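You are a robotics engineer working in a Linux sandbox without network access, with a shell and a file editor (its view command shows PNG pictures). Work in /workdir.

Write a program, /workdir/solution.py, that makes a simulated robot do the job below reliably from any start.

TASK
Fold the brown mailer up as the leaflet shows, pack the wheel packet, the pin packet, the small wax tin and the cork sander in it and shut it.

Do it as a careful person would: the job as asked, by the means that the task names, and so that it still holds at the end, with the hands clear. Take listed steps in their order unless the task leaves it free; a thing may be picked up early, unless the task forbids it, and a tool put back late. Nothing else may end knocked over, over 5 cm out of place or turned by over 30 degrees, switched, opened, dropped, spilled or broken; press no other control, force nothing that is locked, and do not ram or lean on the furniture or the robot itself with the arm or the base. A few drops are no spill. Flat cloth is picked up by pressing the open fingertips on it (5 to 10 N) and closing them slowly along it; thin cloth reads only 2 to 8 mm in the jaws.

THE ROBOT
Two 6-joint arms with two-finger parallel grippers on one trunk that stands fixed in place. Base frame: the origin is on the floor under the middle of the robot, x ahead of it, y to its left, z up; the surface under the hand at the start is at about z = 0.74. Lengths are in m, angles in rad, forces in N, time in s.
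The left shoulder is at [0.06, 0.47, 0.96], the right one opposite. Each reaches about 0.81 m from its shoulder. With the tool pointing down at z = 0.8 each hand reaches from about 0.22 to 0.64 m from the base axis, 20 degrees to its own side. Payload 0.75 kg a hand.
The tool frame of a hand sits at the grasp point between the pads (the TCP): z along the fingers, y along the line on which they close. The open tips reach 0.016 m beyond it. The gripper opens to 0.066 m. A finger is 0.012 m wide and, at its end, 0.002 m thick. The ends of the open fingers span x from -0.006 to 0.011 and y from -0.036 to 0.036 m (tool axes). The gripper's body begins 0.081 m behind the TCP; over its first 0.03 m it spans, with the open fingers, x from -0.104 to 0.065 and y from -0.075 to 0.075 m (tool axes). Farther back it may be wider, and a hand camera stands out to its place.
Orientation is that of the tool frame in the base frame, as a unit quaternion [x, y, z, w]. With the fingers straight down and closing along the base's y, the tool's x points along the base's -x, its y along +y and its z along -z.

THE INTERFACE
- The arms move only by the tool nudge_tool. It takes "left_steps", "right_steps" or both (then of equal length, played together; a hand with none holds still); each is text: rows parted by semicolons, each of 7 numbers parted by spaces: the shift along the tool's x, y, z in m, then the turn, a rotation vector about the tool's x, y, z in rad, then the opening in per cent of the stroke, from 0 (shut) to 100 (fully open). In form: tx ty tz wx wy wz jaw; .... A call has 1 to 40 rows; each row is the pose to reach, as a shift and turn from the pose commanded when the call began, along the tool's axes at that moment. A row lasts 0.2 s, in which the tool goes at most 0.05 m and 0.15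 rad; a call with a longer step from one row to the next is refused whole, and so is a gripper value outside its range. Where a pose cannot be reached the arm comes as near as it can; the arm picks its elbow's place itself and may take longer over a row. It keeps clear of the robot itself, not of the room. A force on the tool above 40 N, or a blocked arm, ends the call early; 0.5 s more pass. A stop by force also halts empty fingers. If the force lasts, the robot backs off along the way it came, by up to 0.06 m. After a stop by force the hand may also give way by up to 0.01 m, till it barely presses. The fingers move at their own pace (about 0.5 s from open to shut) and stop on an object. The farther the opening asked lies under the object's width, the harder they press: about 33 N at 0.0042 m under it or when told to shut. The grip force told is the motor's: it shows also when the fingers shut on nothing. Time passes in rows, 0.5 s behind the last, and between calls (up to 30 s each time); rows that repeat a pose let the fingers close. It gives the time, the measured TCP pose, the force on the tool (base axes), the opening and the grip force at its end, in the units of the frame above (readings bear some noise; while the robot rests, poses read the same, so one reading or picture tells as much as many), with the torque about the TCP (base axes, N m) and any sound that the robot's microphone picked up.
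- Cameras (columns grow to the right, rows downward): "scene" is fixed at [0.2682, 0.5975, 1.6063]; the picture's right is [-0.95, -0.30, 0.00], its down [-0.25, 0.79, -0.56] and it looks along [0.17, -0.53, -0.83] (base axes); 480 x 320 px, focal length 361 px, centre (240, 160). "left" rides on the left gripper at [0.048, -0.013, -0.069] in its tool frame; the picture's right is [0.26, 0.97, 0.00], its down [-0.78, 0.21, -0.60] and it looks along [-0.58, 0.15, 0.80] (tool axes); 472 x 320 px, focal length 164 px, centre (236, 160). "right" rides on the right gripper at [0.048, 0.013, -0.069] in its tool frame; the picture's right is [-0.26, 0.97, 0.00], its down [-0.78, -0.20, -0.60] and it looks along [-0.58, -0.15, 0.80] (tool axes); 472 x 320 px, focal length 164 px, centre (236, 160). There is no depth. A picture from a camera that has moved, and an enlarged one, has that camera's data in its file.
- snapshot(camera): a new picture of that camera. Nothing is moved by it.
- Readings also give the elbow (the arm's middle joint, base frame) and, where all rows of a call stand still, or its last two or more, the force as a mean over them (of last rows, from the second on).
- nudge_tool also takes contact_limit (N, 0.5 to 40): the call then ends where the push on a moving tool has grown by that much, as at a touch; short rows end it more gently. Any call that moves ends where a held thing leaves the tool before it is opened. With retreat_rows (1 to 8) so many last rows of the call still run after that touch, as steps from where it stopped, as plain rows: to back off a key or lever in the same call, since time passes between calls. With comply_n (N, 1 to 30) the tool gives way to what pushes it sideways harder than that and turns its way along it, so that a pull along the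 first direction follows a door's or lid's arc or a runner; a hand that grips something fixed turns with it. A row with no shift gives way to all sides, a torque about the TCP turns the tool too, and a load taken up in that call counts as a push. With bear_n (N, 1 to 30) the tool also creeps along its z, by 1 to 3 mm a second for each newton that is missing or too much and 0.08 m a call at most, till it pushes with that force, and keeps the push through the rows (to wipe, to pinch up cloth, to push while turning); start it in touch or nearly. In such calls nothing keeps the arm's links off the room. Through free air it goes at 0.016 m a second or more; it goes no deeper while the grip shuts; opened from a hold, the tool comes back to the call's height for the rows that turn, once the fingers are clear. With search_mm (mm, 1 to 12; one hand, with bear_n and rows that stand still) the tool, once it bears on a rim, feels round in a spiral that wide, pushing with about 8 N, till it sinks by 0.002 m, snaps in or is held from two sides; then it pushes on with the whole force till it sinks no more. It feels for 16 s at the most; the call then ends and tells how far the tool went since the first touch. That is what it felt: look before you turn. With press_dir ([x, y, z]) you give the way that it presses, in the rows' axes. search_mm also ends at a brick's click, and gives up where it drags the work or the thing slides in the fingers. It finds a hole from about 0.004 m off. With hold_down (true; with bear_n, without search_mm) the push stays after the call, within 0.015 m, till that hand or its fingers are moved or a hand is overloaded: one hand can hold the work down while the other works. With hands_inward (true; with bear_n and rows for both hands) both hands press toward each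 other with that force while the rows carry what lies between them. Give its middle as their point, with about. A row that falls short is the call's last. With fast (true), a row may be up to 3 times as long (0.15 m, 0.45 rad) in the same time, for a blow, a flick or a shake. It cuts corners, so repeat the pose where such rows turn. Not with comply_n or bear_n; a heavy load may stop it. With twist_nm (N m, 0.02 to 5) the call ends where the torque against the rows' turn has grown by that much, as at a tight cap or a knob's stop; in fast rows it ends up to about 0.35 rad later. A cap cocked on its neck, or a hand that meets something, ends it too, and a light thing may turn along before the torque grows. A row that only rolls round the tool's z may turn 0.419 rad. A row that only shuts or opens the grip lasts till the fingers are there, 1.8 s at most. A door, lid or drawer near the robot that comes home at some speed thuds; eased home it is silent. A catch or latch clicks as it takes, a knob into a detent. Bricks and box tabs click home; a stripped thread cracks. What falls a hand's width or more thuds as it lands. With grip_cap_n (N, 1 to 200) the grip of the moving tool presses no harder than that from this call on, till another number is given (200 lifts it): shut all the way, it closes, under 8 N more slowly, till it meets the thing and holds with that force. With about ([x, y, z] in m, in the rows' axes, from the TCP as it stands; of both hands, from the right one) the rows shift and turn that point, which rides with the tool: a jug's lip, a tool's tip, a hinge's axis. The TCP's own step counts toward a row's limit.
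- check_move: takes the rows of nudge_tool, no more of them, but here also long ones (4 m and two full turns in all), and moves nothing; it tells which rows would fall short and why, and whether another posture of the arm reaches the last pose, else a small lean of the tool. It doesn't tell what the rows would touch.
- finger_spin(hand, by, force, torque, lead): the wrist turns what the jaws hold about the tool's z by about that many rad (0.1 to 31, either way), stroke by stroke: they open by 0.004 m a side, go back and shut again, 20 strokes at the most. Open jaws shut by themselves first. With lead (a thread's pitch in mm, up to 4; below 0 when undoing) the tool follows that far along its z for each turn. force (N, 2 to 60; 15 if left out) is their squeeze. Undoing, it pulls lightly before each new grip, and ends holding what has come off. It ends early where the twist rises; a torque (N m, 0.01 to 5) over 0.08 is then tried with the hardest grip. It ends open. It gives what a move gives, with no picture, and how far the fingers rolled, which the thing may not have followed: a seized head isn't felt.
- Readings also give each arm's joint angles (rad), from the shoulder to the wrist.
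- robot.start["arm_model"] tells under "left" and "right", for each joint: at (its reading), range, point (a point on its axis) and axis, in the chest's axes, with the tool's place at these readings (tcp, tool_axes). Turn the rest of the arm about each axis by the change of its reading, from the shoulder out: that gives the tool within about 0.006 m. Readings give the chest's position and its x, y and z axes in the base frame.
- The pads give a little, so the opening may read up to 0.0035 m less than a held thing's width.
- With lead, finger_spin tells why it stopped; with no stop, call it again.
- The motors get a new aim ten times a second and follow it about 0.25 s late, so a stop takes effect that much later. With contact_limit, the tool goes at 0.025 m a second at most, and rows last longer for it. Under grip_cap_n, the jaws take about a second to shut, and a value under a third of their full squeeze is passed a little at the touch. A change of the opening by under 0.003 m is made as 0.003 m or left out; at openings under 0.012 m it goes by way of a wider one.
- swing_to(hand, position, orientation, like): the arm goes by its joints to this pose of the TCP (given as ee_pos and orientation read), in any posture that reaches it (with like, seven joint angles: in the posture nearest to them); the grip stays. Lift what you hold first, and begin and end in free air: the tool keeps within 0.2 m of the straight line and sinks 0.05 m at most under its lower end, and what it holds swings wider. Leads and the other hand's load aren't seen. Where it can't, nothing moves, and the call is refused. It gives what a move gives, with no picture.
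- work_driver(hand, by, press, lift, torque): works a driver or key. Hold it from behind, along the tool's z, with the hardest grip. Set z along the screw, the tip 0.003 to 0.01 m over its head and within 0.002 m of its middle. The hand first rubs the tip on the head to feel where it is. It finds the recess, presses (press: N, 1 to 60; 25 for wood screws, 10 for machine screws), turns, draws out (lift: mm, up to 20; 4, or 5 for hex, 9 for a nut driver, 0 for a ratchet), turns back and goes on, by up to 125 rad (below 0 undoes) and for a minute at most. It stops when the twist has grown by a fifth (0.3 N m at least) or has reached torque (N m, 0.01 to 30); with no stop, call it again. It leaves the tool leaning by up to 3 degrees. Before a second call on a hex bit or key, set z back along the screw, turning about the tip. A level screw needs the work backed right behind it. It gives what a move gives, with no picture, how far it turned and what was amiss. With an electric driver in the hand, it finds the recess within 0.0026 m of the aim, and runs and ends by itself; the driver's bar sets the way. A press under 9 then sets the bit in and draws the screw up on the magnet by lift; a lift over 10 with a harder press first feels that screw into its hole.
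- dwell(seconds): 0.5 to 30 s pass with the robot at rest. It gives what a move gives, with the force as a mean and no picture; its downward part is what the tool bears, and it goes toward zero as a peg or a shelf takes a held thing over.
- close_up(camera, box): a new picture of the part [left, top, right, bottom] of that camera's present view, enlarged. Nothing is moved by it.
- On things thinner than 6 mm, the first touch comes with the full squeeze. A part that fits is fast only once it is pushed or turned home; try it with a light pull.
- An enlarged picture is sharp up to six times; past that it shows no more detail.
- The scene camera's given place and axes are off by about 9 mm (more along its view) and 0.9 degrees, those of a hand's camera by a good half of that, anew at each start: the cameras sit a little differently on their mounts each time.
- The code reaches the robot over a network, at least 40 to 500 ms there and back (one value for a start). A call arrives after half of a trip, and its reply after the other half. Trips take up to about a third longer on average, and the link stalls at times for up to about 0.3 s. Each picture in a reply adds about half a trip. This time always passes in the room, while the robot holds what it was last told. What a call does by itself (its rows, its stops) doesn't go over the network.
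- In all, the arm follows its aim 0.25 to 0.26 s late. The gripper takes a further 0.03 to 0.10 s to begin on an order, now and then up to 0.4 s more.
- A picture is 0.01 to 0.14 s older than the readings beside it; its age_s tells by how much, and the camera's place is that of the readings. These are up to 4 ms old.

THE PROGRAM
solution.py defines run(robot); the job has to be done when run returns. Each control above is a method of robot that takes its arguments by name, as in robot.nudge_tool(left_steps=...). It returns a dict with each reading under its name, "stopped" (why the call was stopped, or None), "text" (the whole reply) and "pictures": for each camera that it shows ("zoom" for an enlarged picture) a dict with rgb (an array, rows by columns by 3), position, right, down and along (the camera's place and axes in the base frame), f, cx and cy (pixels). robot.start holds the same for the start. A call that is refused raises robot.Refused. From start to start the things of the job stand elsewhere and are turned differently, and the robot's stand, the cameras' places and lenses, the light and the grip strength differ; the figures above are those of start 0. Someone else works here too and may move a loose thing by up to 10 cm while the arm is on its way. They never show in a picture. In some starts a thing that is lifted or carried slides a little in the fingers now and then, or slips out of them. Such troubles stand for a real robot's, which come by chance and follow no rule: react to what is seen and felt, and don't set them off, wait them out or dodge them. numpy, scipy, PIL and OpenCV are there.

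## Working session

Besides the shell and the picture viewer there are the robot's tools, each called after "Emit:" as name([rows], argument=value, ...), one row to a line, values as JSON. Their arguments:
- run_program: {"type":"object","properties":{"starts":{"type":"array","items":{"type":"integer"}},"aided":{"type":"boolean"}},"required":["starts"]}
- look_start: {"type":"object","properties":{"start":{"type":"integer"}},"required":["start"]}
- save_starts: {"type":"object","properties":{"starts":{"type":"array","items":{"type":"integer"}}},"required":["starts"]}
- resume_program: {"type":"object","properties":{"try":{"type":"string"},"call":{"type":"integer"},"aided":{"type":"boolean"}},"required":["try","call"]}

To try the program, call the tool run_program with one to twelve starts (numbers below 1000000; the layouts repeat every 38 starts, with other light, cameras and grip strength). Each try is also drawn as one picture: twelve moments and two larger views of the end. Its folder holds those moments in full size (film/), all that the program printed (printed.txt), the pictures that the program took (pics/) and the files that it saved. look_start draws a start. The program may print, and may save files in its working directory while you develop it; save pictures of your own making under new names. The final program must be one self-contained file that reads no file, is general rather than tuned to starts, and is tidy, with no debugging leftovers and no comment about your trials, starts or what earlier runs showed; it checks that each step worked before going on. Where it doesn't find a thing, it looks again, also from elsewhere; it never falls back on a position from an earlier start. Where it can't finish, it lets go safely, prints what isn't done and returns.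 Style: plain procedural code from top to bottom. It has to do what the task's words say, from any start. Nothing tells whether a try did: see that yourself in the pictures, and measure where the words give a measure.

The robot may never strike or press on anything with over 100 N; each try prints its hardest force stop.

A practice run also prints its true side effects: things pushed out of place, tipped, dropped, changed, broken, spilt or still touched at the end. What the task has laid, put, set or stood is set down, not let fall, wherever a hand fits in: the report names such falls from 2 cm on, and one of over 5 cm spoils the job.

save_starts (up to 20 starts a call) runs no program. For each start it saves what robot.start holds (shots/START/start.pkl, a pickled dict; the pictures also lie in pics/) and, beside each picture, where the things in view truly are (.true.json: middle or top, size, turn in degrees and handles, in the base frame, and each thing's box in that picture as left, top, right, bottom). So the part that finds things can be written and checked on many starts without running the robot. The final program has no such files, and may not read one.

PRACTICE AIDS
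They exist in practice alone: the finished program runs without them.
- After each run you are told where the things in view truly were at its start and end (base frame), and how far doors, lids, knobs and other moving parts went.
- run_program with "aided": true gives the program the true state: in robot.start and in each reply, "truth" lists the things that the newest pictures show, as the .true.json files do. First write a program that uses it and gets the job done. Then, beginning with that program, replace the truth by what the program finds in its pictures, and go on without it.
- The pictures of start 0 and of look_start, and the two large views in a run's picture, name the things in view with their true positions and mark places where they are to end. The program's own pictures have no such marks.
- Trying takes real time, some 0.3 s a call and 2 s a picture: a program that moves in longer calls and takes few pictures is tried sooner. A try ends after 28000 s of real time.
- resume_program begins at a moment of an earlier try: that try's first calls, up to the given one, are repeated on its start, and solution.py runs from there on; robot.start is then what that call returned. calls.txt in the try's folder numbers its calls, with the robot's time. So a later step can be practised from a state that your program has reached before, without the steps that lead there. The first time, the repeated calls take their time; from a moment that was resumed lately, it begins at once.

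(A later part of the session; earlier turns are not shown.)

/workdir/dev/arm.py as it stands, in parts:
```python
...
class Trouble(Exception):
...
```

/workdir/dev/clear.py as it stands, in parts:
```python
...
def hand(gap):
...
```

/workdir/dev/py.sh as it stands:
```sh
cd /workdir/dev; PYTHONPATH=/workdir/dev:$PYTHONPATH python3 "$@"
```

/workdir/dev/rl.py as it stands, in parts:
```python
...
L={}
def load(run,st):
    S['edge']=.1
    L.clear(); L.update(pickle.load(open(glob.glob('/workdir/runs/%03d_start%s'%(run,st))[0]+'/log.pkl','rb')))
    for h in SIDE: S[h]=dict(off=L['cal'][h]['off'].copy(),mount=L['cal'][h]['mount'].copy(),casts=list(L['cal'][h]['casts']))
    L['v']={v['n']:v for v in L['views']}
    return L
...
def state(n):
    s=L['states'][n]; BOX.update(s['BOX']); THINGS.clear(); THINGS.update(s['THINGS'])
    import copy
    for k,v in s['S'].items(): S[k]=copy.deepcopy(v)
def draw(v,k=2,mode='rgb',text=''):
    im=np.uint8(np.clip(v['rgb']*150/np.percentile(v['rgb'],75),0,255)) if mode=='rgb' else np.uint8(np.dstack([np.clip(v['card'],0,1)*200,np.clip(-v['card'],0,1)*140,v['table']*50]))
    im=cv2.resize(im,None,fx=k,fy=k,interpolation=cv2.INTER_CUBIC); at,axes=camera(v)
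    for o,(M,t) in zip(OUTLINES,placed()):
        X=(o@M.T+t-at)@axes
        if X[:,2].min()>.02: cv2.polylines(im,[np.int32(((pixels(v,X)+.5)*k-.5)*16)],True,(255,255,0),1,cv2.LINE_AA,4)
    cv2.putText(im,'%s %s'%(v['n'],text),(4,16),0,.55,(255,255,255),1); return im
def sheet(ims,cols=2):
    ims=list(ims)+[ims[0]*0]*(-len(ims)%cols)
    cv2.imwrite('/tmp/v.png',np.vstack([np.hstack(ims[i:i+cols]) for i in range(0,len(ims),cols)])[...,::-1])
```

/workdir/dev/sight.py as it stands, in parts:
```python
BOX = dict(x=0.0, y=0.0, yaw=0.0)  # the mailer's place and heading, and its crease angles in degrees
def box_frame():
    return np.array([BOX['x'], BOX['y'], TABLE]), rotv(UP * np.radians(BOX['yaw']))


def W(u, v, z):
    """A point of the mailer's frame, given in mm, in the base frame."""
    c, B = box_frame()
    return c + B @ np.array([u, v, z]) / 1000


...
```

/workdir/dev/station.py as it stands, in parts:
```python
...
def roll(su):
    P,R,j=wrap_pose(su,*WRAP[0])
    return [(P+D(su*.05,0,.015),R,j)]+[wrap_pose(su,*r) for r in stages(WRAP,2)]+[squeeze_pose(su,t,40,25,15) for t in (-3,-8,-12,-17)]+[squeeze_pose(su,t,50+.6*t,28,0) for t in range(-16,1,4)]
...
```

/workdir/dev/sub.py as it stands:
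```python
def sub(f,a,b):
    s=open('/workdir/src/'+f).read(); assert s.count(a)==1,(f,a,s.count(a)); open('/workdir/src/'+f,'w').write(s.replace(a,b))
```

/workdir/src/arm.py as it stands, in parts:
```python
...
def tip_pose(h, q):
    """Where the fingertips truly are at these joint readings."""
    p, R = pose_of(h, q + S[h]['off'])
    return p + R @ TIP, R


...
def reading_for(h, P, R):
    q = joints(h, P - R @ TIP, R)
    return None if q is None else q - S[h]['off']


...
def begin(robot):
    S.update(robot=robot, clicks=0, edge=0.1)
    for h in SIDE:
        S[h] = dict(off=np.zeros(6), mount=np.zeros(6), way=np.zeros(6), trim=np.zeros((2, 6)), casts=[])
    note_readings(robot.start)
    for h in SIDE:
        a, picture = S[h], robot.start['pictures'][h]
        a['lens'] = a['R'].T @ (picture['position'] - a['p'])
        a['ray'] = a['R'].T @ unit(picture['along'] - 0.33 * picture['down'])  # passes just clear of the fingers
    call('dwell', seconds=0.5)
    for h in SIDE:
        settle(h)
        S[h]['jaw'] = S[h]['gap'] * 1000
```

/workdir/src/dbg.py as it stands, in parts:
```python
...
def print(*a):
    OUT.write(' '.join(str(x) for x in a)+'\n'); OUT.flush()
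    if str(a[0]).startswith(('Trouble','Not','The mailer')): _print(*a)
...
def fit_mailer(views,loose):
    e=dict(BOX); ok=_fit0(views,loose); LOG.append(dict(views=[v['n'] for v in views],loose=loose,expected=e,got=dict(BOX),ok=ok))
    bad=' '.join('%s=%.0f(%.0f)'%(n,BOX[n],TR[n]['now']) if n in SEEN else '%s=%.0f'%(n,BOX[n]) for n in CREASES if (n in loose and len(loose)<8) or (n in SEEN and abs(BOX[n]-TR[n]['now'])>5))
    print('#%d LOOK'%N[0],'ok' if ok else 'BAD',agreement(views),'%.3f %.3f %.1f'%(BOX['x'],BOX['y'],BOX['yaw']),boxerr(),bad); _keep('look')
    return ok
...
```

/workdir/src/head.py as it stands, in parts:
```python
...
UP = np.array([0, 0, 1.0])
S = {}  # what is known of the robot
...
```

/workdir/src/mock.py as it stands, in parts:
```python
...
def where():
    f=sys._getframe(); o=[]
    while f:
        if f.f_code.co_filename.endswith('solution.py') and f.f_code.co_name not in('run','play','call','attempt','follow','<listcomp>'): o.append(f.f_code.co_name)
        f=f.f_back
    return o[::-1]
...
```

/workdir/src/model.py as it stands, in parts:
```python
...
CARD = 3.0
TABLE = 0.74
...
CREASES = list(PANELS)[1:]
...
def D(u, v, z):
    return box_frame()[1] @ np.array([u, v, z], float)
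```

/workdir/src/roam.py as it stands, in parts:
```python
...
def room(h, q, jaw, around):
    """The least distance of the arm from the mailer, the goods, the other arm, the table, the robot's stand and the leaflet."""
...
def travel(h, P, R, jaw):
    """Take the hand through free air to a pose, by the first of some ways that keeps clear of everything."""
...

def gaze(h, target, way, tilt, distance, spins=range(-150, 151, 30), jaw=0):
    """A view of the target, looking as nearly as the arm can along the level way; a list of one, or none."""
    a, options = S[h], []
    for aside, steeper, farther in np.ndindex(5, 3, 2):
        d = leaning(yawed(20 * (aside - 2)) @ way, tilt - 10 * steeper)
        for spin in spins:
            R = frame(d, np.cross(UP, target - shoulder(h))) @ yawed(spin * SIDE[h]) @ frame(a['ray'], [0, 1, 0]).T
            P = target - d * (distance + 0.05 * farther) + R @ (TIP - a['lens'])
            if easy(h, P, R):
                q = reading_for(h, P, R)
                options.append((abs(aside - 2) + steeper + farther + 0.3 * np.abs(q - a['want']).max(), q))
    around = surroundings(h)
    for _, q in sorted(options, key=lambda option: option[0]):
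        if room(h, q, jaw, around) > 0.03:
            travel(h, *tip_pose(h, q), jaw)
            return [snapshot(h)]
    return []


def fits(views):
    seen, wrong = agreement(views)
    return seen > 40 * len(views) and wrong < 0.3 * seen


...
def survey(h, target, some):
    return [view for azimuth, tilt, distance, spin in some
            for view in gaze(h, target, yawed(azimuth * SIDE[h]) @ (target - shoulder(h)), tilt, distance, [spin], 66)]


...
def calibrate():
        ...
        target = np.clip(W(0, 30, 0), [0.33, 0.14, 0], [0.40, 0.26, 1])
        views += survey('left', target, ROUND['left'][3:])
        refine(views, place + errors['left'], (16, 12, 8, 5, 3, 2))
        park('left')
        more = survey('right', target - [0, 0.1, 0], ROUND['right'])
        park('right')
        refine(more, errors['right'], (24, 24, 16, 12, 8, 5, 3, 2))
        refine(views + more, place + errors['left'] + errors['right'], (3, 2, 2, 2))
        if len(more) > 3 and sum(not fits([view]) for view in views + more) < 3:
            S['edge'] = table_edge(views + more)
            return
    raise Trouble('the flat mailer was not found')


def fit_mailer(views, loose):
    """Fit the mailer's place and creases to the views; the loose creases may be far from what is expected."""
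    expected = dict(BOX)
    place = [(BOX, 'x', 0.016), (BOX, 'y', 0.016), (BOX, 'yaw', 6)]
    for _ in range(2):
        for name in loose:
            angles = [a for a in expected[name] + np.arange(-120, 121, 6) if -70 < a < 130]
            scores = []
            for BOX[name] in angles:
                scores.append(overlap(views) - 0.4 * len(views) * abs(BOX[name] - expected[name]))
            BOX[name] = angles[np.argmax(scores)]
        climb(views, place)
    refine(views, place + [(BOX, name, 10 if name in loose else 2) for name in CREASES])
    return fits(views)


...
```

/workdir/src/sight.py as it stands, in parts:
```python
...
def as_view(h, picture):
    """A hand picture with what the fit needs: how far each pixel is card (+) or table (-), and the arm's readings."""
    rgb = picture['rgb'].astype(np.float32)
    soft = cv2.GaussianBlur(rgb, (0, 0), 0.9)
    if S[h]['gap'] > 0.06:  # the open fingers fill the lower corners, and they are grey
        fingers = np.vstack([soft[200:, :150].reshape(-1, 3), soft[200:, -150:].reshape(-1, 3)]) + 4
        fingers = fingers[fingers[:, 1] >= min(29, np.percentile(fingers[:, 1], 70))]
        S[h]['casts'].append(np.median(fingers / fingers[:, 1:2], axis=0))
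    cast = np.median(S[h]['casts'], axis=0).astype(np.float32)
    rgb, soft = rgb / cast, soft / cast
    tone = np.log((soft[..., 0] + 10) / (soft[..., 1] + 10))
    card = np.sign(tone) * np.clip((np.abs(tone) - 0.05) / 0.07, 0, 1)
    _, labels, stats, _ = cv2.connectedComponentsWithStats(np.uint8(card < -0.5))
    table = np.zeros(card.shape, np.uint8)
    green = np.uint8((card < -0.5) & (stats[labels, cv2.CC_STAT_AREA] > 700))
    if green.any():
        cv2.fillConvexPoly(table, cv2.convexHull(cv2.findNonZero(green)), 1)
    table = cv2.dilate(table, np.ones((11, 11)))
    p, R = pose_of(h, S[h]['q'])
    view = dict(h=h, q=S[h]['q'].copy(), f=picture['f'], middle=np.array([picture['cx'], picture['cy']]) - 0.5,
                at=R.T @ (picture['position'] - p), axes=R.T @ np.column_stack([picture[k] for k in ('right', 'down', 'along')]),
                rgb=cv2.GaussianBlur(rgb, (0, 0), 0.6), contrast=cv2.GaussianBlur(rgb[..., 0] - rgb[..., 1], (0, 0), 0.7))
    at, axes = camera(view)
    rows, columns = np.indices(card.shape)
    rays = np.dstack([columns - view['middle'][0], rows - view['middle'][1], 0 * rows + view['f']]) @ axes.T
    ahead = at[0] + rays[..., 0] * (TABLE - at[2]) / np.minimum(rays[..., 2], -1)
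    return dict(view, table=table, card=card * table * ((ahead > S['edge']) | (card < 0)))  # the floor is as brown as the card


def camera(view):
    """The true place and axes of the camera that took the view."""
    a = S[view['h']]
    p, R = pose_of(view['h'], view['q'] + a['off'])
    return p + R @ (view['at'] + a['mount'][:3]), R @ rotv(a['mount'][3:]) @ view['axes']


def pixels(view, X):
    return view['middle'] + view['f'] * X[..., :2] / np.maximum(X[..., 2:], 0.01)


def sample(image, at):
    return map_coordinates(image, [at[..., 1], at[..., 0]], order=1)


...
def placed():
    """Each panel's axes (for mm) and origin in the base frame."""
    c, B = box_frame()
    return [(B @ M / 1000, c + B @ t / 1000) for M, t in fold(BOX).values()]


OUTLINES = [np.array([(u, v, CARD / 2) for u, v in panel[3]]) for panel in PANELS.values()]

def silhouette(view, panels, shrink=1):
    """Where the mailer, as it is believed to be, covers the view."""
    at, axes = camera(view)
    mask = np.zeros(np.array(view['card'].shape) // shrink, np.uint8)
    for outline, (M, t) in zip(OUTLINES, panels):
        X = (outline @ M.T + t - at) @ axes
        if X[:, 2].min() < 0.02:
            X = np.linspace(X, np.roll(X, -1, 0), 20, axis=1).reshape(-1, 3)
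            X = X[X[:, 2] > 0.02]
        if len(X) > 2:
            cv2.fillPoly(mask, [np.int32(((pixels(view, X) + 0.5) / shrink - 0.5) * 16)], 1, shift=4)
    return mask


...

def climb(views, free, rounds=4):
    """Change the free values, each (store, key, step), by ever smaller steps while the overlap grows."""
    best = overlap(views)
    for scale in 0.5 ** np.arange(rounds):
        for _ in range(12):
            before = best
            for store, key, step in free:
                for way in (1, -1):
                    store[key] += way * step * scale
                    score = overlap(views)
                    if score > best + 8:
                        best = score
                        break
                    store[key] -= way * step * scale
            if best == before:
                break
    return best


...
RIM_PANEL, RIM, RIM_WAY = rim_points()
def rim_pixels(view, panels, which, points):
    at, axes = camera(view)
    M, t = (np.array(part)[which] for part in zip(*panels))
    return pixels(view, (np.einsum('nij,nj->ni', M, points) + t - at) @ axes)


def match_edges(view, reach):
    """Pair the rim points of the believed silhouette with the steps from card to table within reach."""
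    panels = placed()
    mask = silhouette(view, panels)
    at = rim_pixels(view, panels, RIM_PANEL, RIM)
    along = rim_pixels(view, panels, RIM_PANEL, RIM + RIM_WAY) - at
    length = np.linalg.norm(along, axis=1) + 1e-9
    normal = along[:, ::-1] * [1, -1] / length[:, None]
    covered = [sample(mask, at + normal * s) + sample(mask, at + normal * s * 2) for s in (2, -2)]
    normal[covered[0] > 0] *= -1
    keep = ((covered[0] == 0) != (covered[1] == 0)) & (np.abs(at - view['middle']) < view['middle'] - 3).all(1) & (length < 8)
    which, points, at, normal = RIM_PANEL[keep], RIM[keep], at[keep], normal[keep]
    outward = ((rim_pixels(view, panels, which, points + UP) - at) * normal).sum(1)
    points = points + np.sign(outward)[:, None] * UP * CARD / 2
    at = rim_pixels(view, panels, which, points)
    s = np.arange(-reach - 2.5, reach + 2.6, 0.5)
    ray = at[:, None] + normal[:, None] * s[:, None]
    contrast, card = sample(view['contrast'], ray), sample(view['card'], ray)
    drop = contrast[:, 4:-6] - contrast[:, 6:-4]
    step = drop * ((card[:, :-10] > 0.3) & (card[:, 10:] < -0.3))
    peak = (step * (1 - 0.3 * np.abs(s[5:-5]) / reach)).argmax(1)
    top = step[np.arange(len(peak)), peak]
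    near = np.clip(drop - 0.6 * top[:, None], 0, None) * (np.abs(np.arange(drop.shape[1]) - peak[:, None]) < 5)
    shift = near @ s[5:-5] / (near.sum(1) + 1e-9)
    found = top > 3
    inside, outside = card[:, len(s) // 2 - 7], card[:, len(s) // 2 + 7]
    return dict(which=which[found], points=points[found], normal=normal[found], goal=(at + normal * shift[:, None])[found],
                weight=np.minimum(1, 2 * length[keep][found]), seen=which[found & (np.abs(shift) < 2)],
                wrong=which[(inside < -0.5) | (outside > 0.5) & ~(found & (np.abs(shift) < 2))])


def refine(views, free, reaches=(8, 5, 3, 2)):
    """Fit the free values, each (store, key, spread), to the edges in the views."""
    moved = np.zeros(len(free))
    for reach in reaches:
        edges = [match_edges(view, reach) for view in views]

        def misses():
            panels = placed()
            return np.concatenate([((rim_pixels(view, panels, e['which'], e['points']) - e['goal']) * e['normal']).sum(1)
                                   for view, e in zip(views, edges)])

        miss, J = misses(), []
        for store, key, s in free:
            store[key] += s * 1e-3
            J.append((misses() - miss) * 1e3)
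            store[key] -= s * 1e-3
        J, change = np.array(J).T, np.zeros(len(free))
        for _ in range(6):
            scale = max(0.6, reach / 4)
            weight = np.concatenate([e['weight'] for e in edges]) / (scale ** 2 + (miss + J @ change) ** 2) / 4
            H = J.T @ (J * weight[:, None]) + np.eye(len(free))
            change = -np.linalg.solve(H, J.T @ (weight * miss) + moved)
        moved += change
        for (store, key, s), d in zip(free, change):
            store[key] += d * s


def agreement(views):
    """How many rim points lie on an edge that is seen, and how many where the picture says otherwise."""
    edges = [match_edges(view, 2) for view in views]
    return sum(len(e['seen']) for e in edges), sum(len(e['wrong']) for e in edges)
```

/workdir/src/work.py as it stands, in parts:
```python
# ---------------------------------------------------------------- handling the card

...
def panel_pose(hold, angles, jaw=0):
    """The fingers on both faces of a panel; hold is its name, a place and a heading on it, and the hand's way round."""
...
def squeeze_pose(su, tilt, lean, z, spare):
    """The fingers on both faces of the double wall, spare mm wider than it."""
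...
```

View /tmp/v.png

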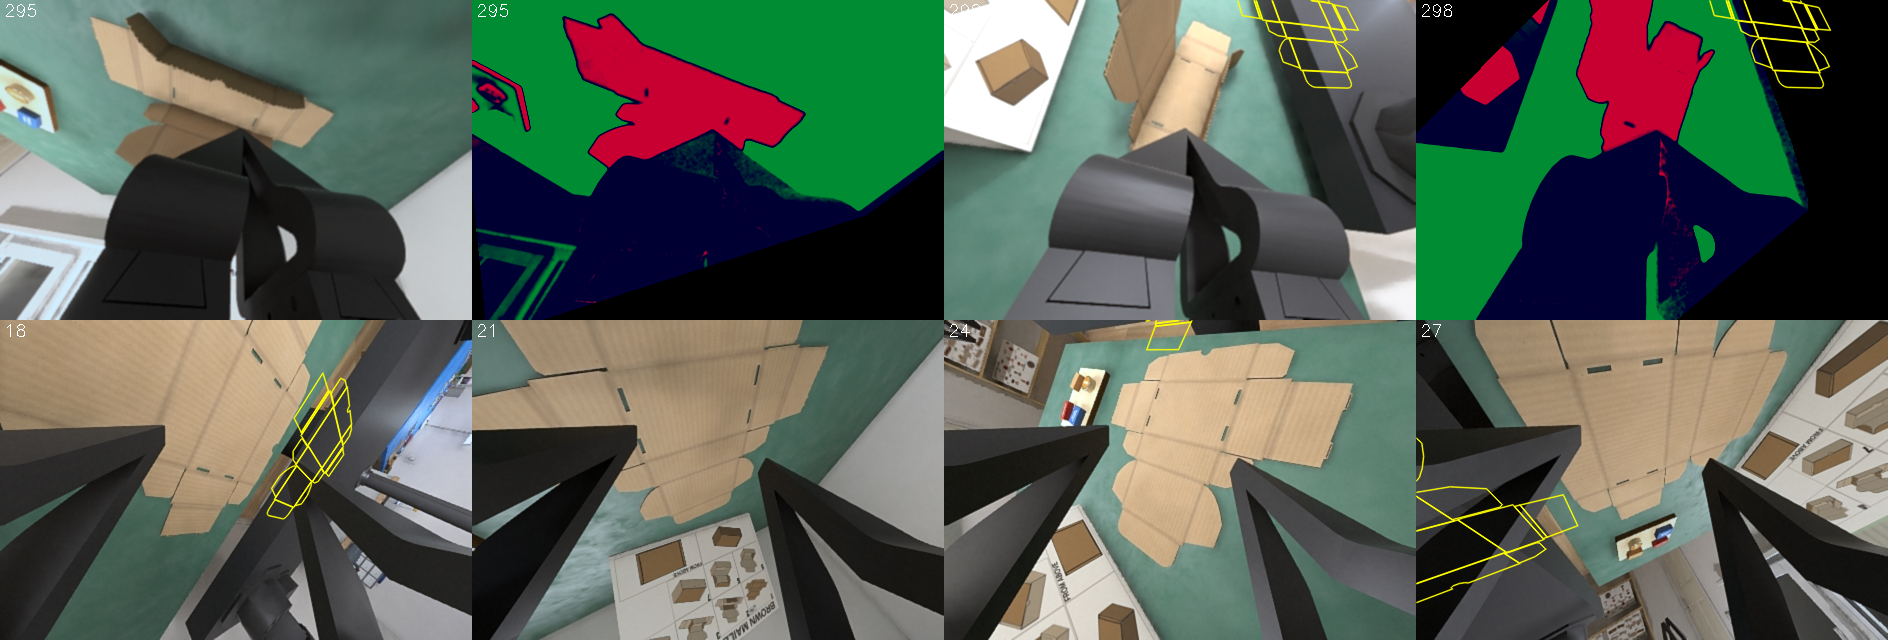

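```bash
cd /workdir; cp -r src /tmp/src_068; cat > /tmp/e.py <<'E'
from sub import sub
s=open('/workdir/src/sight.py').read()
a=s.index('def silhouette('); b=s.index('def climb(')
s=s[:a]+'''def render(view, panels, shrink=1):
    """Which panel (from 1 on) each pixel shows if the mailer is as believed, and the panels' mean shades."""
    at, axes = camera(view)
    card, shade, rays = (view[key][::shrink, ::shrink] for key in ('card', 'shade', 'rays'))
    shown, nearness = np.zeros(card.shape, np.uint8), np.zeros(card.shape)
    for k, (outline, (M, t)) in enumerate(zip(OUTLINES, panels)):
        X, normal = (outline @ M.T + t - at) @ axes, M[:, 2] @ axes
        if X[:, 2].min() < 0.02:
            X = np.linspace(X, np.roll(X, -1, 0), 20, axis=1).reshape(-1, 3)
            X = X[X[:, 2] > 0.02]
        if len(X) > 2:
            inside = np.nonzero(cv2.fillPoly(0 * shown, [np.int32(pixels(view, X) / shrink * 16)], 1, shift=4))
            near = np.clip(rays[inside] @ normal / (X[0] @ normal + 1e-12), 1 / X[:, 2].max(), 1 / X[:, 2].min())
            shown[inside] = np.where(near > nearness[inside], k + 1, shown[inside])
            nearness[inside] = np.maximum(near, nearness[inside])
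    which, size = shown[card > 0.5], len(OUTLINES) + 1
    return shown, np.bincount(which, shade[card > 0.5], size) / np.maximum(np.bincount(which, minlength=size), 1)


def overlap(views):
    """Card less table under the believed mailer, in pixels; card counts little where it isn't of its panel's shade."""
    panels, total = placed(), 0
    for view in views:
        shown, means = render(view, panels, 2)
        card, shade = (view[key][::2, ::2][shown > 0] for key in ('card', 'shade'))
        odd = np.clip((np.abs(shade - means[shown[shown > 0]]) - 0.05) / 0.2, 0, 1)
        total += 4 * float(np.minimum(card, card * (1 - 0.8 * odd)).sum())
    return total


'''+s[b:]
a=s.index('def match_edges('); b=s.index('def refine(')
s=s[:a]+'''def match_edges(view, reach):
    """Pair the rim points that should show with the steps within reach: from card to table, or from light card to dark."""
    panels = placed()
    shown, means = render(view, panels)
    at = rim_pixels(view, panels, RIM_PANEL, RIM)
    along = rim_pixels(view, panels, RIM_PANEL, RIM + RIM_WAY) - at
    length = np.linalg.norm(along, axis=1) + 1e-9
    normal = along[:, ::-1] * [1, -1] / length[:, None]
    a, a2, b, b2 = (sample(shown, at + normal * s, 0) for s in (2, 4, -2, -4))
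    free_a, free_b = a + a2 == 0, b + b2 == 0
    inner = (a == a2) & (b == b2) & ~free_a & ~free_b & ((a == RIM_PANEL + 1) | (b == RIM_PANEL + 1)) & (np.abs(means[a] - means[b]) > 0.15)
    normal[np.where(inner, means[a] > means[b], free_b)] *= -1
    keep = (inner | (free_a != free_b)) & (np.abs(at - view['middle']) < view['middle'] - 3).all(1) & (length < 8)
    which, points, at, normal, inner, length = (x[keep] for x in (RIM_PANEL, RIM, at, normal, inner, length))
    outward = ((rim_pixels(view, panels, which, points + UP) - at) * normal).sum(1)
    points = points + (np.sign(outward) * ~inner)[:, None] * UP * CARD / 2
    at = rim_pixels(view, panels, which, points)
    s = np.arange(-reach - 2.5, reach + 2.6, 0.5)
    ray = at[:, None] + normal[:, None] * s[:, None]
    signal, card = np.where(inner[:, None], 80 * sample(view['shade'], ray), sample(view['contrast'], ray)), sample(view['card'], ray)
    drop = signal[:, 4:-6] - signal[:, 6:-4]
    step = drop * ((card[:, :-10] > 0.3) & (card[:, 10:] * np.where(inner, 1, -1)[:, None] > 0.3))
    peak = (step * (1 - 0.3 * np.abs(s[5:-5]) / reach)).argmax(1)
    top = step[np.arange(len(peak)), peak]
    near = np.clip(drop - 0.6 * top[:, None], 0, None) * (np.abs(np.arange(drop.shape[1]) - peak[:, None]) < 5)
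    shift = near @ s[5:-5] / (near.sum(1) + 1e-9)
    found = top > 3
    seen, inside, outside = found & (np.abs(shift) < 2), card[:, len(s) // 2 - 7], card[:, len(s) // 2 + 7]
    return dict(which=which[found], points=points[found], normal=normal[found], goal=(at + normal * shift[:, None])[found],
                weight=(np.minimum(1, 2 * length) * np.where(inner, 0.5, 1))[found], seen=which[seen],
                wrong=which[(inside < -0.5) | (outside > 0.5) & ~seen & (~inner | (inside > 0.5))])


'''+s[b:]
open('/workdir/src/sight.py','w').write(s)
sub('sight.py','''def sample(image, at):
    return map_coordinates(image, [at[..., 1], at[..., 0]], order=1)''','''def sample(image, at, order=1):
    return map_coordinates(image, [at[..., 1], at[..., 0]], order=order)''')
sub('sight.py','''    rays = np.dstack([columns - view['middle'][0], rows - view['middle'][1], 0 * rows + view['f']]) @ axes.T
    ahead = at[0] + rays[..., 0] * (TABLE - at[2]) / np.minimum(rays[..., 2], -1)
    return dict(view, table=table, card=card * table * ((ahead > S['edge']) | (card < 0)))  # the floor is as brown as the card''',
'''    rays = np.dstack([columns - view['middle'][0], rows - view['middle'][1], 0 * rows + view['f']]) / view['f']
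    ahead = at[0] + rays @ axes[0] * (TABLE - at[2]) / np.minimum(rays @ axes[2], -0.01)
    card *= table * ((ahead > S['edge']) | (card < 0))  # the floor is as brown as the card
    return dict(view, table=table, card=card, rays=rays, shade=np.log(view['rgb'].mean(2) + 10))''')
E
dev/py.sh /tmp/e.py
cat > dev/refit.py <<'E'
"""re-fit the logged looks with the present vision; expected = truth-ish from the logged expectation"""
from rl import *
import time
SH={'front wall':'front','back wall':'back','lid':'lid','tuck flap':'flap'}
def truth(ns):
    t={}
    for n in ns: t.update(L['v'][n]['truth'])
    return t
def refit(run,st,only=None,show=False):
    load(run,st); ims=[]; done=set()
    for f in L['fits']:
        k=f['views'][-1]
        if (only and k not in only) or k in done: continue
        done.add(k); state(k); BOX.update(f['expected']); views=[view(n) for n in f['views']]; t0=time.time()
        ok=fit_mailer(views,f['loose']); T=truth(f['views']); m=T.get('brown mailer')
        e='' if not m else '%s y%.1f'%(np.round((np.array(m['centre'])-W(0,0,1.5))@box_frame()[1]*1000,0),(m['yaw']-BOX['yaw']+180)%360-180)
        print(run,st,k,ok,agreement(views),e,' '.join('%s=%.0f(%s)'%(n,BOX[n],'%.0f'%T[n]['now'] if n in T else '?') for n in CREASES if (n in f['loose'] and len(f['loose'])<8) or (n in T and abs(BOX[n]-T[n]['now'])>4)),'%.1fs'%(time.time()-t0))
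        if show: ims+=[draw(v,1.3) for v in views]
    if show: sheet(ims,3 if len(ims)>4 else 2)
if __name__=='__main__':
    a=sys.argv[1:]; show='show' in a; a=[int(x) for x in a if x!='show']; refit(a[0],a[1],a[2:],show)
E
dev/py.sh refit.py 68 28 188 215 242 258 273 298 315 333 342 359 365 437; ls runs | tail -12
```

```text
68 28 188 True (729, 32) [1. 1. 1.] y-0.5 back=89(89) earBR=-24(?) earBL=4(5) 2.0s
68 28 215 True (699, 22) [-0.  1.  1.] y0.3 earFL=7(8) 1.1s
68 28 242 True (598, 17) [ 0.  0. -0.] y0.0 earFL=21(20) 1.1s
68 28 258 True (675, 17) [-1.  0. -0.] y-0.2 earFL=57(60) 1.1s
68 28 273 True (551, 18) [-2.  1. -0.] y-0.2 flap=5(-0) 7.2s
68 28 298 True (866, 19) [-2. -0. -0.] y-0.5 front=91(92) flap=7(-0) earFR=-30(-31) earFL=-5(-5) 1.9s
68 28 315 False (598, 184) [-3.  1.  1.] y-0.7 front=107(92) flap=6(-0) earFR=-39(-31) earFL=-1(-5) 0.6s
68 28 333 True (733, 135) [-2.  0.  1.] y-0.2 front=102(92) earFR=-37(-31) earFL=-5(4) earBL=82(?) 1.6s
68 28 342 False (556, 199) [-2. -0. -0.] y-0.5 front=106(92) flap=6(-0) earFR=-39(-31) earFL=86(4) 0.7s
68 28 359 False (626, 198) [-2. -0.  1.] y0.2 front=105(91) flap=6(-0) earFR=-39(-31) outerL=2(-0) earFL=86(3) 1.0s
68 28 365 True (820, 47) [-2. -0.  1.] y0.1 flap=6(-0) earFL=86(3) 0.6s
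68 28 437 True (842, 19) [-2. -1.  1.] y0.3  7.1s
064_start26
064_start28
064_start36
064_start7
064_start9
065_start28
065_start36
065_start7
066_start28
066_start36
067_start28
068_start28
```

```bash
cd /workdir; cat > /tmp/e.py <<'E'
from sub import sub
s=open('/workdir/src/roam.py').read()
a=s.index('def fit_mailer('); b=s.index('# ---------------------------------------------------------------- handling')
s=s[:a]+'''def scan(views, name, expected):
    """Give a crease the angle that suits the views best; tells by how many pixels that beats quite other angles."""
    angles, scores = np.array([a for a in expected + np.arange(-120, 121, 6) if -70 < a < 130]), []
    for BOX[name] in angles:
        scores.append(overlap(views))
    best = np.argmax(scores - 0.4 * len(views) * np.abs(angles - expected))
    BOX[name] = angles[best]
    return scores[best] - np.max(scores, where=np.abs(angles - angles[best]) > 25, initial=-1e9)


def fit_mailer(views, loose):
    """Fit the mailer's place and creases to the views; the loose creases may be far from what is expected."""
    expected = dict(BOX)
    place = [(BOX, 'x', 0.016), (BOX, 'y', 0.016), (BOX, 'yaw', 6)]
    walls = [name for name in ('front', 'back') if BOX[name] > 20]
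    climb(views, place, 3)
    for _ in range(2):
        margins = [scan(views, name, expected[name]) for name in loose]
        climb(views, place + [(BOX, name, 6) for name in walls], 3)
    refine(views, place + [(BOX, name, 10 if name in loose else 2) for name in CREASES])
    return fits(views, 0.15) and (len(views) > 2 or min(margins, default=99) > 60)


def look(*loose, su=-1):
    """Find the mailer anew, mainly from its side su, with the angles of the loose creases."""
    expected, views = dict(BOX), []
    distance = 0.33 if BOX['back'] > 30 and BOX['lid'] < 60 else 0.27
    for way, farther in (((0, 1), 0), ((-su, 0), 0), ((su, 0), 0), ((-su, 1), 0.1), ((su, 1), 0.1), ((-su, -1), 0.1)):
        views = views[-2:] + gaze('left', W(su * 40, 0, 20), D(*way, 0), 35, distance + farther)
        for doubts in (loose, CREASES)[:len(views) - 1]:
            if fit_mailer(views, doubts):
                return
            BOX.update(expected)
    raise Trouble('the mailer was not found again')


'''+s[b:]
open('/workdir/src/roam.py','w').write(s)
sub('roam.py','''def fits(views):
    seen, wrong = agreement(views)
    return seen > 40 * len(views) and wrong < 0.3 * seen''','''def fits(views, share):
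    seen, wrong = agreement(views)
    return seen > 40 * len(views) and wrong < share * seen''')
sub('roam.py','fits([view])','fits([view], 0.3)')
sub('roam.py','spins=range(-150, 151, 30), jaw=0):','spins=range(-150, 151, 30)):')
sub('roam.py','''        if room(h, q, jaw, around) > 0.03:
            travel(h, *tip_pose(h, q), jaw)''','''        if room(h, q, 66, around) > 0.03:
            travel(h, *tip_pose(h, q), 66)''')
sub('roam.py','[spin], 66)]','[spin])]')
sub('arm.py',"picture['along'] - 0.33 * picture['down']","picture['along'] - 0.36 * picture['down']")
E
dev/py.sh /tmp/e.py; dev/py.sh refit.py 68 28 298 315 333 342 359 365; dev/py.sh refit.py 66 36; dev/py.sh refit.py 67 28
```

```text
68 28 298 True (866, 19) [-2. -0. -0.] y-0.5 front=91(92) flap=7(-0) earFR=-30(-31) earFL=-5(-5) 1.9s
68 28 315 False (598, 184) [-3.  1.  1.] y-0.7 front=107(92) flap=6(-0) earFR=-39(-31) earFL=-1(-5) 0.6s
68 28 333 True (733, 135) [-2.  0.  1.] y-0.2 front=102(92) earFR=-37(-31) earFL=-5(4) earBL=82(?) 1.5s
68 28 342 False (556, 199) [-2. -0. -0.] y-0.5 front=106(92) flap=6(-0) earFR=-39(-31) earFL=86(4) 0.6s
68 28 359 False (626, 198) [-2. -0.  1.] y0.2 front=105(91) flap=6(-0) earFR=-39(-31) outerL=2(-0) earFL=86(3) 1.1s
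68 28 365 True (820, 47) [-2. -0.  1.] y0.1 flap=6(-0) earFL=86(3) 0.6s
66 36 77 True (480, 30) [6. 2. 1.] y-0.4  0.7s
66 36 106 True (583, 81) [6. 2. 1.] y-0.9 earBL=15(16) 1.1s
66 36 135 True (591, 63) [6. 2. 1.] y-0.6 earBL=27(28) 1.2s
66 36 151 True (587, 52) [6. 3. 1.] y-0.9 earBL=60(60) 1.1s
66 36 176 True (786, 6) [ 7.  5. -0.] y-0.4 back=84(82) earBR=-7(?) earBL=10(7) 2.1s
66 36 205 True (623, 41) [ 7.  5. -0.] y-0.6 earFL=12(15) 1.1s
66 36 234 True (612, 36) [7. 5. 1.] y-1.1 earFL=29(28) 1.2s
66 36 250 True (739, 42) [6. 5. 1.] y-0.9 earFL=60(60) 1.1s
66 36 274 True (914, 58) [ 6.  6. -0.] y-0.7 front=89(88) earFR=-19(-19) earFL=-3(-1) 1.9s
66 36 287 True (759, 94) [7. 6. 1.] y-0.7  0.6s
66 36 305 True (850, 82) [7. 6. 1.] y-0.2 earFL=83(84) earBL=80(?) 1.4s
66 36 314 True (839, 51) [ 6.  6. -0.] y-0.5  0.6s
66 36 331 True (790, 131) [ 6.  7. -0.] y-0.5 outerL=27(29) 1.0s
66 36 344 True (650, 144) [6. 8. 1.] y-0.2  0.5s
66 36 358 True (644, 77) [6. 7. 1.] y-0.6 topL=6(1) 7.5s
66 36 375 True (795, 128) [6. 7. 1.] y-0.5 topR=-4(-0) innerL=7(1) 0.6s
66 36 389 True (697, 57) [6. 7. 1.] y-0.6 outerL=22(29) topL=9(1) innerL=9(1) 7.7s
67 28 327 True (879, 26) [-1.  1.  1.] y-0.1  0.6s
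67 28 345 True (868, 98) [-1.  0. -0.] y-0.2 outerL=34(32) 1.0s
67 28 359 True (715, 89) [-1.  0.  1.] y-0.5  0.6s
67 28 387 True (680, 29) [-1.  0.  1.] y0.3 back=80(80) outerL=52(51) topL=7(31) innerL=89(67) 2.0s
67 28 415 True (807, 73) [-1.  1.  1.] y0.4 back=83(83) outerL=44(?) topL=-2(31) innerL=97(67) 2.0s
67 28 442 True (799, 82) [-1. -0.  1.] y-0.3 back=81(81) outerL=42(?) topL=-2(31) innerL=98(67) 1.9s
67 28 470 True (872, 61) [-1. -0.  1.] y-0.3 back=79(78) outerL=36(?) topL=17(31) innerL=84(72) 2.1s
67 28 485 True (752, 42) [-1.  0. -0.] y-0.7 flap=4(-0) innerL=63(71) earFL=92(85) 7.3s
67 28 501 True (851, 45) [-1. -1.  1.] y0.4 topL=36(31) innerL=64(71) 0.5s
67 28 530 True (787, 64) [-0.  0. -0.] y0.3 back=79(78) outerL=21(?) topL=47(31) innerL=58(71) 2.1s
67 28 545 True (778, 30) [-1. -0. -0.] y-0.0 topL=51(31) innerL=48(71) 8.0s
67 28 563 True (849, 84) [-0.  0. -0.] y0.2 innerL=46(71) 0.7sTraceback (most recent call last):
  File "/tmp/e.py", line 3, in <module>
    a=s.index('def fit_mailer('); b=s.index('# ---------------------------------------------------------------- handling')
                                    ~~~~~~~^^^^^^^^^^^^^^^^^^^^^^^^^^^^^^^^^^^^^^^^^^^^^^^^^^^^^^^^^^^^^^^^^^^^^^^^^^^^^^^
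ValueError: substring not found
```

```bash
cd /workdir; sed -i "s/; b=s.index('# -* handling the card')//; s/; b=s.index('# ---------------------------------------------------------------- handling')/; b=len(s)/" /tmp/e.py; cat >> /tmp/e.py <<'E'
sub('sight.py','''    inner = (a == a2) & (b == b2) & ~free_a & ~free_b & ((a == RIM_PANEL + 1) | (b == RIM_PANEL + 1)) & (np.abs(means[a] - means[b]) > 0.15)
''','''    facing = np.array([UP] + [M[:, 2] * 1000 for M, _ in panels])
    inner = (a == a2) & (b == b2) & ~free_a & ~free_b & ((a == RIM_PANEL + 1) | (b == RIM_PANEL + 1))
    inner &= (np.abs(means[a] - means[b]) > 0.15) & ((facing[a] * facing[b]).sum(1) < 0.9)
''')
E
dev/py.sh /tmp/e.py; tail -5 src/roam.py; dev/py.sh refit.py 68 28 298 315 333 342 359 365; dev/py.sh refit.py 66 36; dev/py.sh refit.py 67 28 345 387 415 470 530 show
```

```text
                return
            BOX.update(expected)
    raise Trouble('the mailer was not found again')


68 28 298 True (865, 1) [-2. -0. -0.] y-0.5 front=91(92) flap=7(-0) earFR=-30(-31) earFL=-5(-5) 2.2s
68 28 315 True (707, 6) [-3.  0.  1.] y-0.7 flap=6(-0) earFR=-37(-31) earFL=-1(-5) 1.2s
68 28 333 True (824, 21) [-2. -0.  1.] y-0.1 earFL=-4(4) earBL=82(?) 2.1s
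68 28 342 True (743, 45) [-2. -0. -0.] y-0.6 flap=6(-0) earFR=-35(-31) earFL=86(4) 1.1s
68 28 359 True (771, 63) [-2. -0.  1.] y0.0 flap=6(-0) outerL=2(-0) earFL=86(3) 1.7s
68 28 365 True (763, 46) [-2. -0.  1.] y0.1 flap=6(-0) earFL=86(3) 0.8s
66 36 77 True (361, 3) [6. 2. 1.] y-0.3  0.7s
66 36 106 True (385, 50) [6. 2. 1.] y-0.9 earBL=15(16) 1.1s
66 36 135 True (423, 33) [6. 2. 1.] y-0.6 earBL=27(28) 1.2s
66 36 151 True (368, 12) [6. 3. 1.] y-0.9 earBL=60(60) 1.2s
66 36 176 False (621, 6) [ 7.  5. -0.] y-0.4 back=83(82) earBR=-7(?) earBL=10(7) 2.1s
66 36 205 True (512, 1) [ 7.  5. -0.] y-0.6 earFL=12(15) 1.2s
66 36 234 True (503, 1) [7. 5. 1.] y-1.1 earFL=30(28) 1.2s
66 36 250 True (619, 14) [6. 5. 1.] y-0.8 earFL=61(60) 1.2s
66 36 274 True (821, 20) [ 6.  6. -0.] y-0.7 front=89(88) earFR=-19(-19) earFL=-3(-1) 2.2s
66 36 287 True (696, 55) [7. 6. 1.] y-0.7  0.9s
66 36 305 True (729, 34) [7. 6. 1.] y-0.2 earFL=82(84) earBL=80(?) 1.8s
66 36 314 True (744, 27) [ 6.  6. -0.] y-0.5  0.9s
66 36 331 True (727, 37) [ 6.  7. -0.] y-0.5 outerL=27(29) 1.5s
66 36 344 True (596, 37) [6. 8. 1.] y-0.2  0.9s
66 36 358 False (601, 34) [6. 7. 1.] y-0.6 topL=6(1) 7.8s
66 36 375 True (720, 38) [5. 7. 1.] y-0.5 topR=-4(-0) innerL=7(1) 0.8s
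66 36 389 False (631, 22) [6. 7. 1.] y-0.7 innerL=7(1) 7.8s
67 28 345 True (846, 41) [-1.  0. -0.] y-0.2 outerL=34(32) 1.3s
67 28 387 True (663, 15) [-1.  0.  1.] y0.3 back=80(80) outerL=51(51) topL=12(31) innerL=84(67) 2.7s
67 28 415 True (784, 31) [-1.  1.  1.] y0.4 back=83(83) outerL=45(?) topL=-3(31) innerL=98(67) 2.4s
67 28 470 False (816, 42) [-2. -0.  1.] y-0.2 back=79(78) outerL=36(?) topL=16(31) innerL=85(72) 2.6s
67 28 530 True (768, 24) [-0.  0. -0.] y0.3 back=79(78) outerL=21(?) topL=47(31) innerL=56(71) 2.4s
```

View /tmp/v.png

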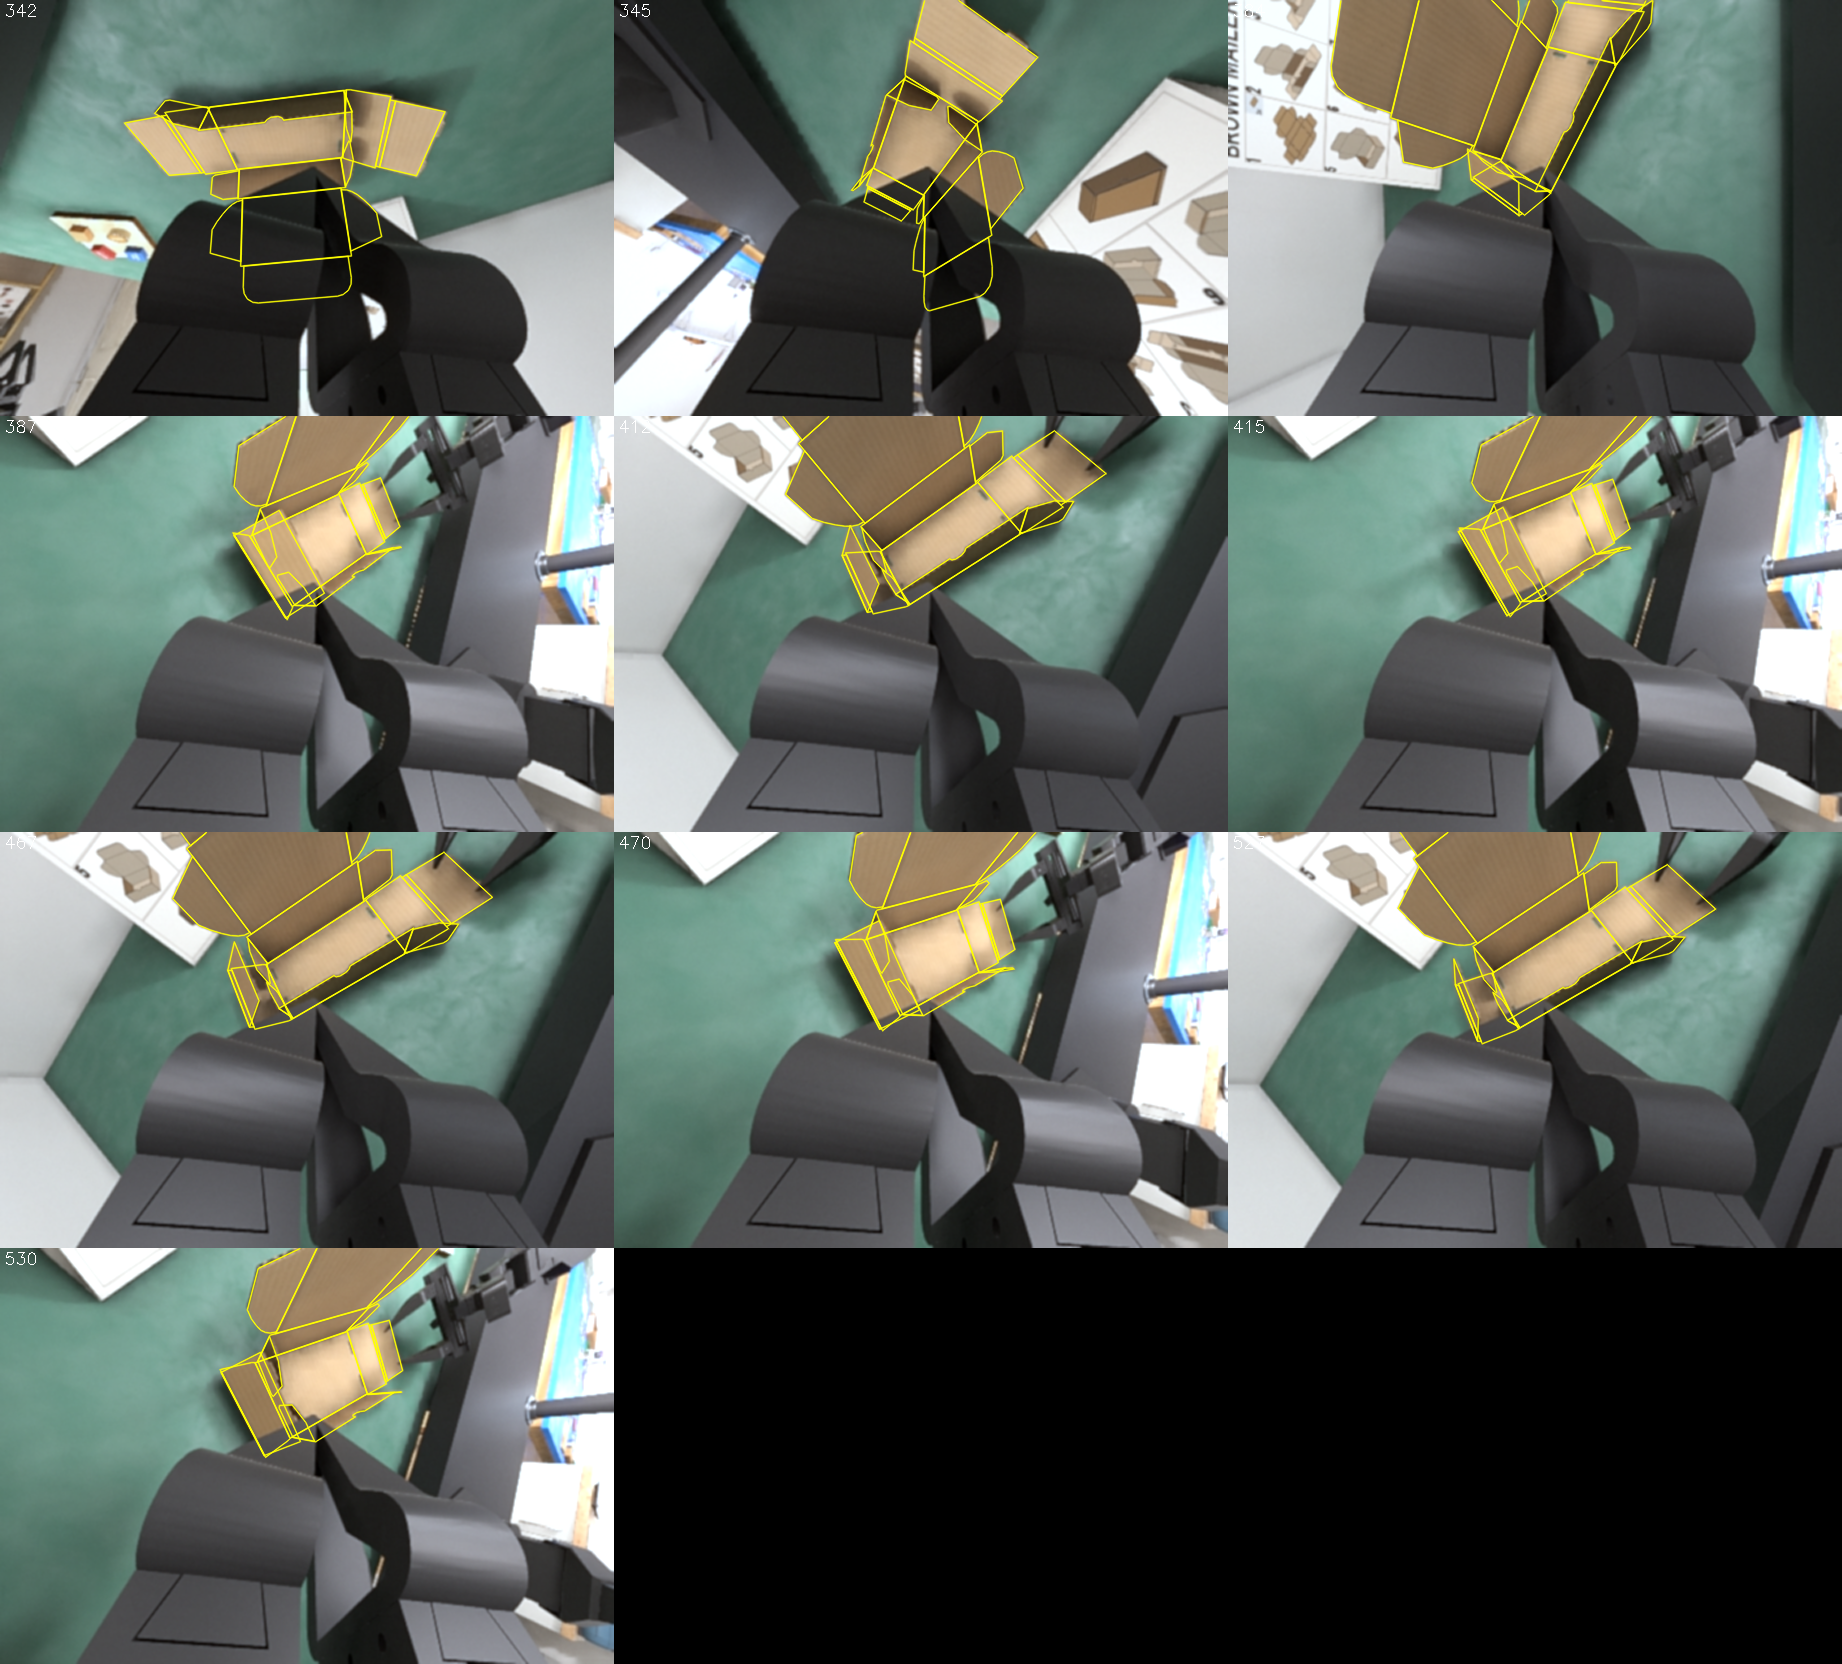

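```bash
cd /workdir; cat > /tmp/a.py <<'E'
from rl import *
from clear import hand
load(68,28); state(258)
def low(P,R,jaw):
    H=hand(jaw); return {k:round(float(((v@R.T)[:,2]+(P[2]-TABLE)*1000).min()),1) for k,v in H.items() if k[0]=='f' or k=='cam'}
for ang in (48,58):
  for at in ((-101,-103),(-105,-102),(-108,-101)):
    for jaw in (26,18):
        P,R,_=panel_pose(('earFL',at,(0.86,0.51),-1),dict(earFL=ang)); print(ang,at,jaw,low(P,R,jaw))
P,R,_=panel_pose(('earFL',(-118,-82),(1,0),-1),dict(earFL=42)); print(low(P,R,40))
S['left']['off'][:]=0
for st in ((.405,.31,-121),(.41,.31,-126),(.42,.30,-130)):
    BOX['x'],BOX['y'],BOX['yaw']=st; print(st)
    for t,l in ((-17,40),(-10,40),(-10,50),(0,50),(10,50),(10,40)):
        print('  ',t,l,reading_for('left',*squeeze_pose(-1,t,l,25,5)[:2]))
BOX['x'],BOX['y'],BOX['yaw']=.39,.24,75
for t,l in ((-17,40),(-10,40),(-10,50),(0,50),(10,50),(10,40)):
        print('  ',t,l,reading_for('left',*squeeze_pose(1,t,l,25,5)[:2]))
E
dev/py.sh /tmp/a.py
```

```text
48 (-101, -103) 26 {'f+': -2.4, 'f-': 16.4, 'cam': 44.3}
48 (-101, -103) 18 {'f+': 0.3, 'f-': 13.7, 'cam': 44.3}
48 (-105, -102) 26 {'f+': 0.6, 'f-': 19.3, 'cam': 47.3}
48 (-105, -102) 18 {'f+': 3.3, 'f-': 16.7, 'cam': 47.3}
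48 (-108, -101) 26 {'f+': 2.8, 'f-': 21.6, 'cam': 49.5}
48 (-108, -101) 18 {'f+': 5.5, 'f-': 18.9, 'cam': 49.5}
58 (-101, -103) 26 {'f+': 0.6, 'f-': 15.4, 'cam': 49.7}
58 (-101, -103) 18 {'f+': 2.7, 'f-': 13.3, 'cam': 49.7}
58 (-105, -102) 26 {'f+': 4.0, 'f-': 18.8, 'cam': 53.0}
58 (-105, -102) 18 {'f+': 6.1, 'f-': 16.7, 'cam': 53.0}
58 (-108, -101) 26 {'f+': 6.5, 'f-': 21.4, 'cam': 55.6}
58 (-108, -101) 18 {'f+': 8.6, 'f-': 19.2, 'cam': 55.6}
{'f+': 4.0, 'f-': 35.2, 'cam': 81.4}
(0.405, 0.31, -121)
   -17 40 [ 0.25  0.45  2.33 -3.06  0.39 -0.49]
   -10 40 [ 0.2   0.45  2.31  2.86  0.34 -0.11]
   -10 50 [ 0.15  0.52  2.38  2.82  0.65 -0.13]
   0 50 [0.07 0.52 2.34 2.52 0.63 0.21]
   10 50 [0.   0.54 2.3  2.24 0.67 0.53]
   10 40 [0.03 0.49 2.22 1.86 0.47 0.94]
(0.41, 0.31, -126)
   -17 40 [ 0.23  0.47  2.28  3.01  0.36 -0.37]
   -10 40 [0.17 0.47 2.26 2.61 0.33 0.05]
   -10 50 [ 0.12  0.53  2.32  2.65  0.62 -0.05]
   0 50 [0.05 0.54 2.28 2.34 0.62 0.3 ]
   10 50 [-0.01  0.57  2.22  2.07  0.67  0.63]
   10 40 [0.02 0.51 2.15 1.68 0.5  1.04]
(0.42, 0.3, -130)
   -17 40 [ 0.23  0.5   2.22  2.86  0.33 -0.27]
   -10 40 [0.19 0.5  2.19 2.42 0.31 0.2 ]
   -10 50 [0.13 0.56 2.25 2.53 0.59 0.02]
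   0 50 [0.07 0.57 2.2  2.22 0.6  0.39]
   10 50 [0.01 0.59 2.14 1.95 0.66 0.72]
   10 40 [0.05 0.55 2.06 1.55 0.52 1.15]
   -17 40 [ 0.46  0.82  1.47 -0.1   1.6   0.34]
   -10 40 [ 0.42  0.81  1.49 -0.03  1.57  0.23]
   -10 50 [ 0.4   0.93  1.32 -0.    1.77  0.22]
   0 50 [0.36 0.92 1.34 0.08 1.75 0.08]
   10 50 [ 0.31  0.92  1.35  0.15  1.74 -0.08]
   10 40 [ 0.31  0.79  1.52  0.16  1.53 -0.09]
```

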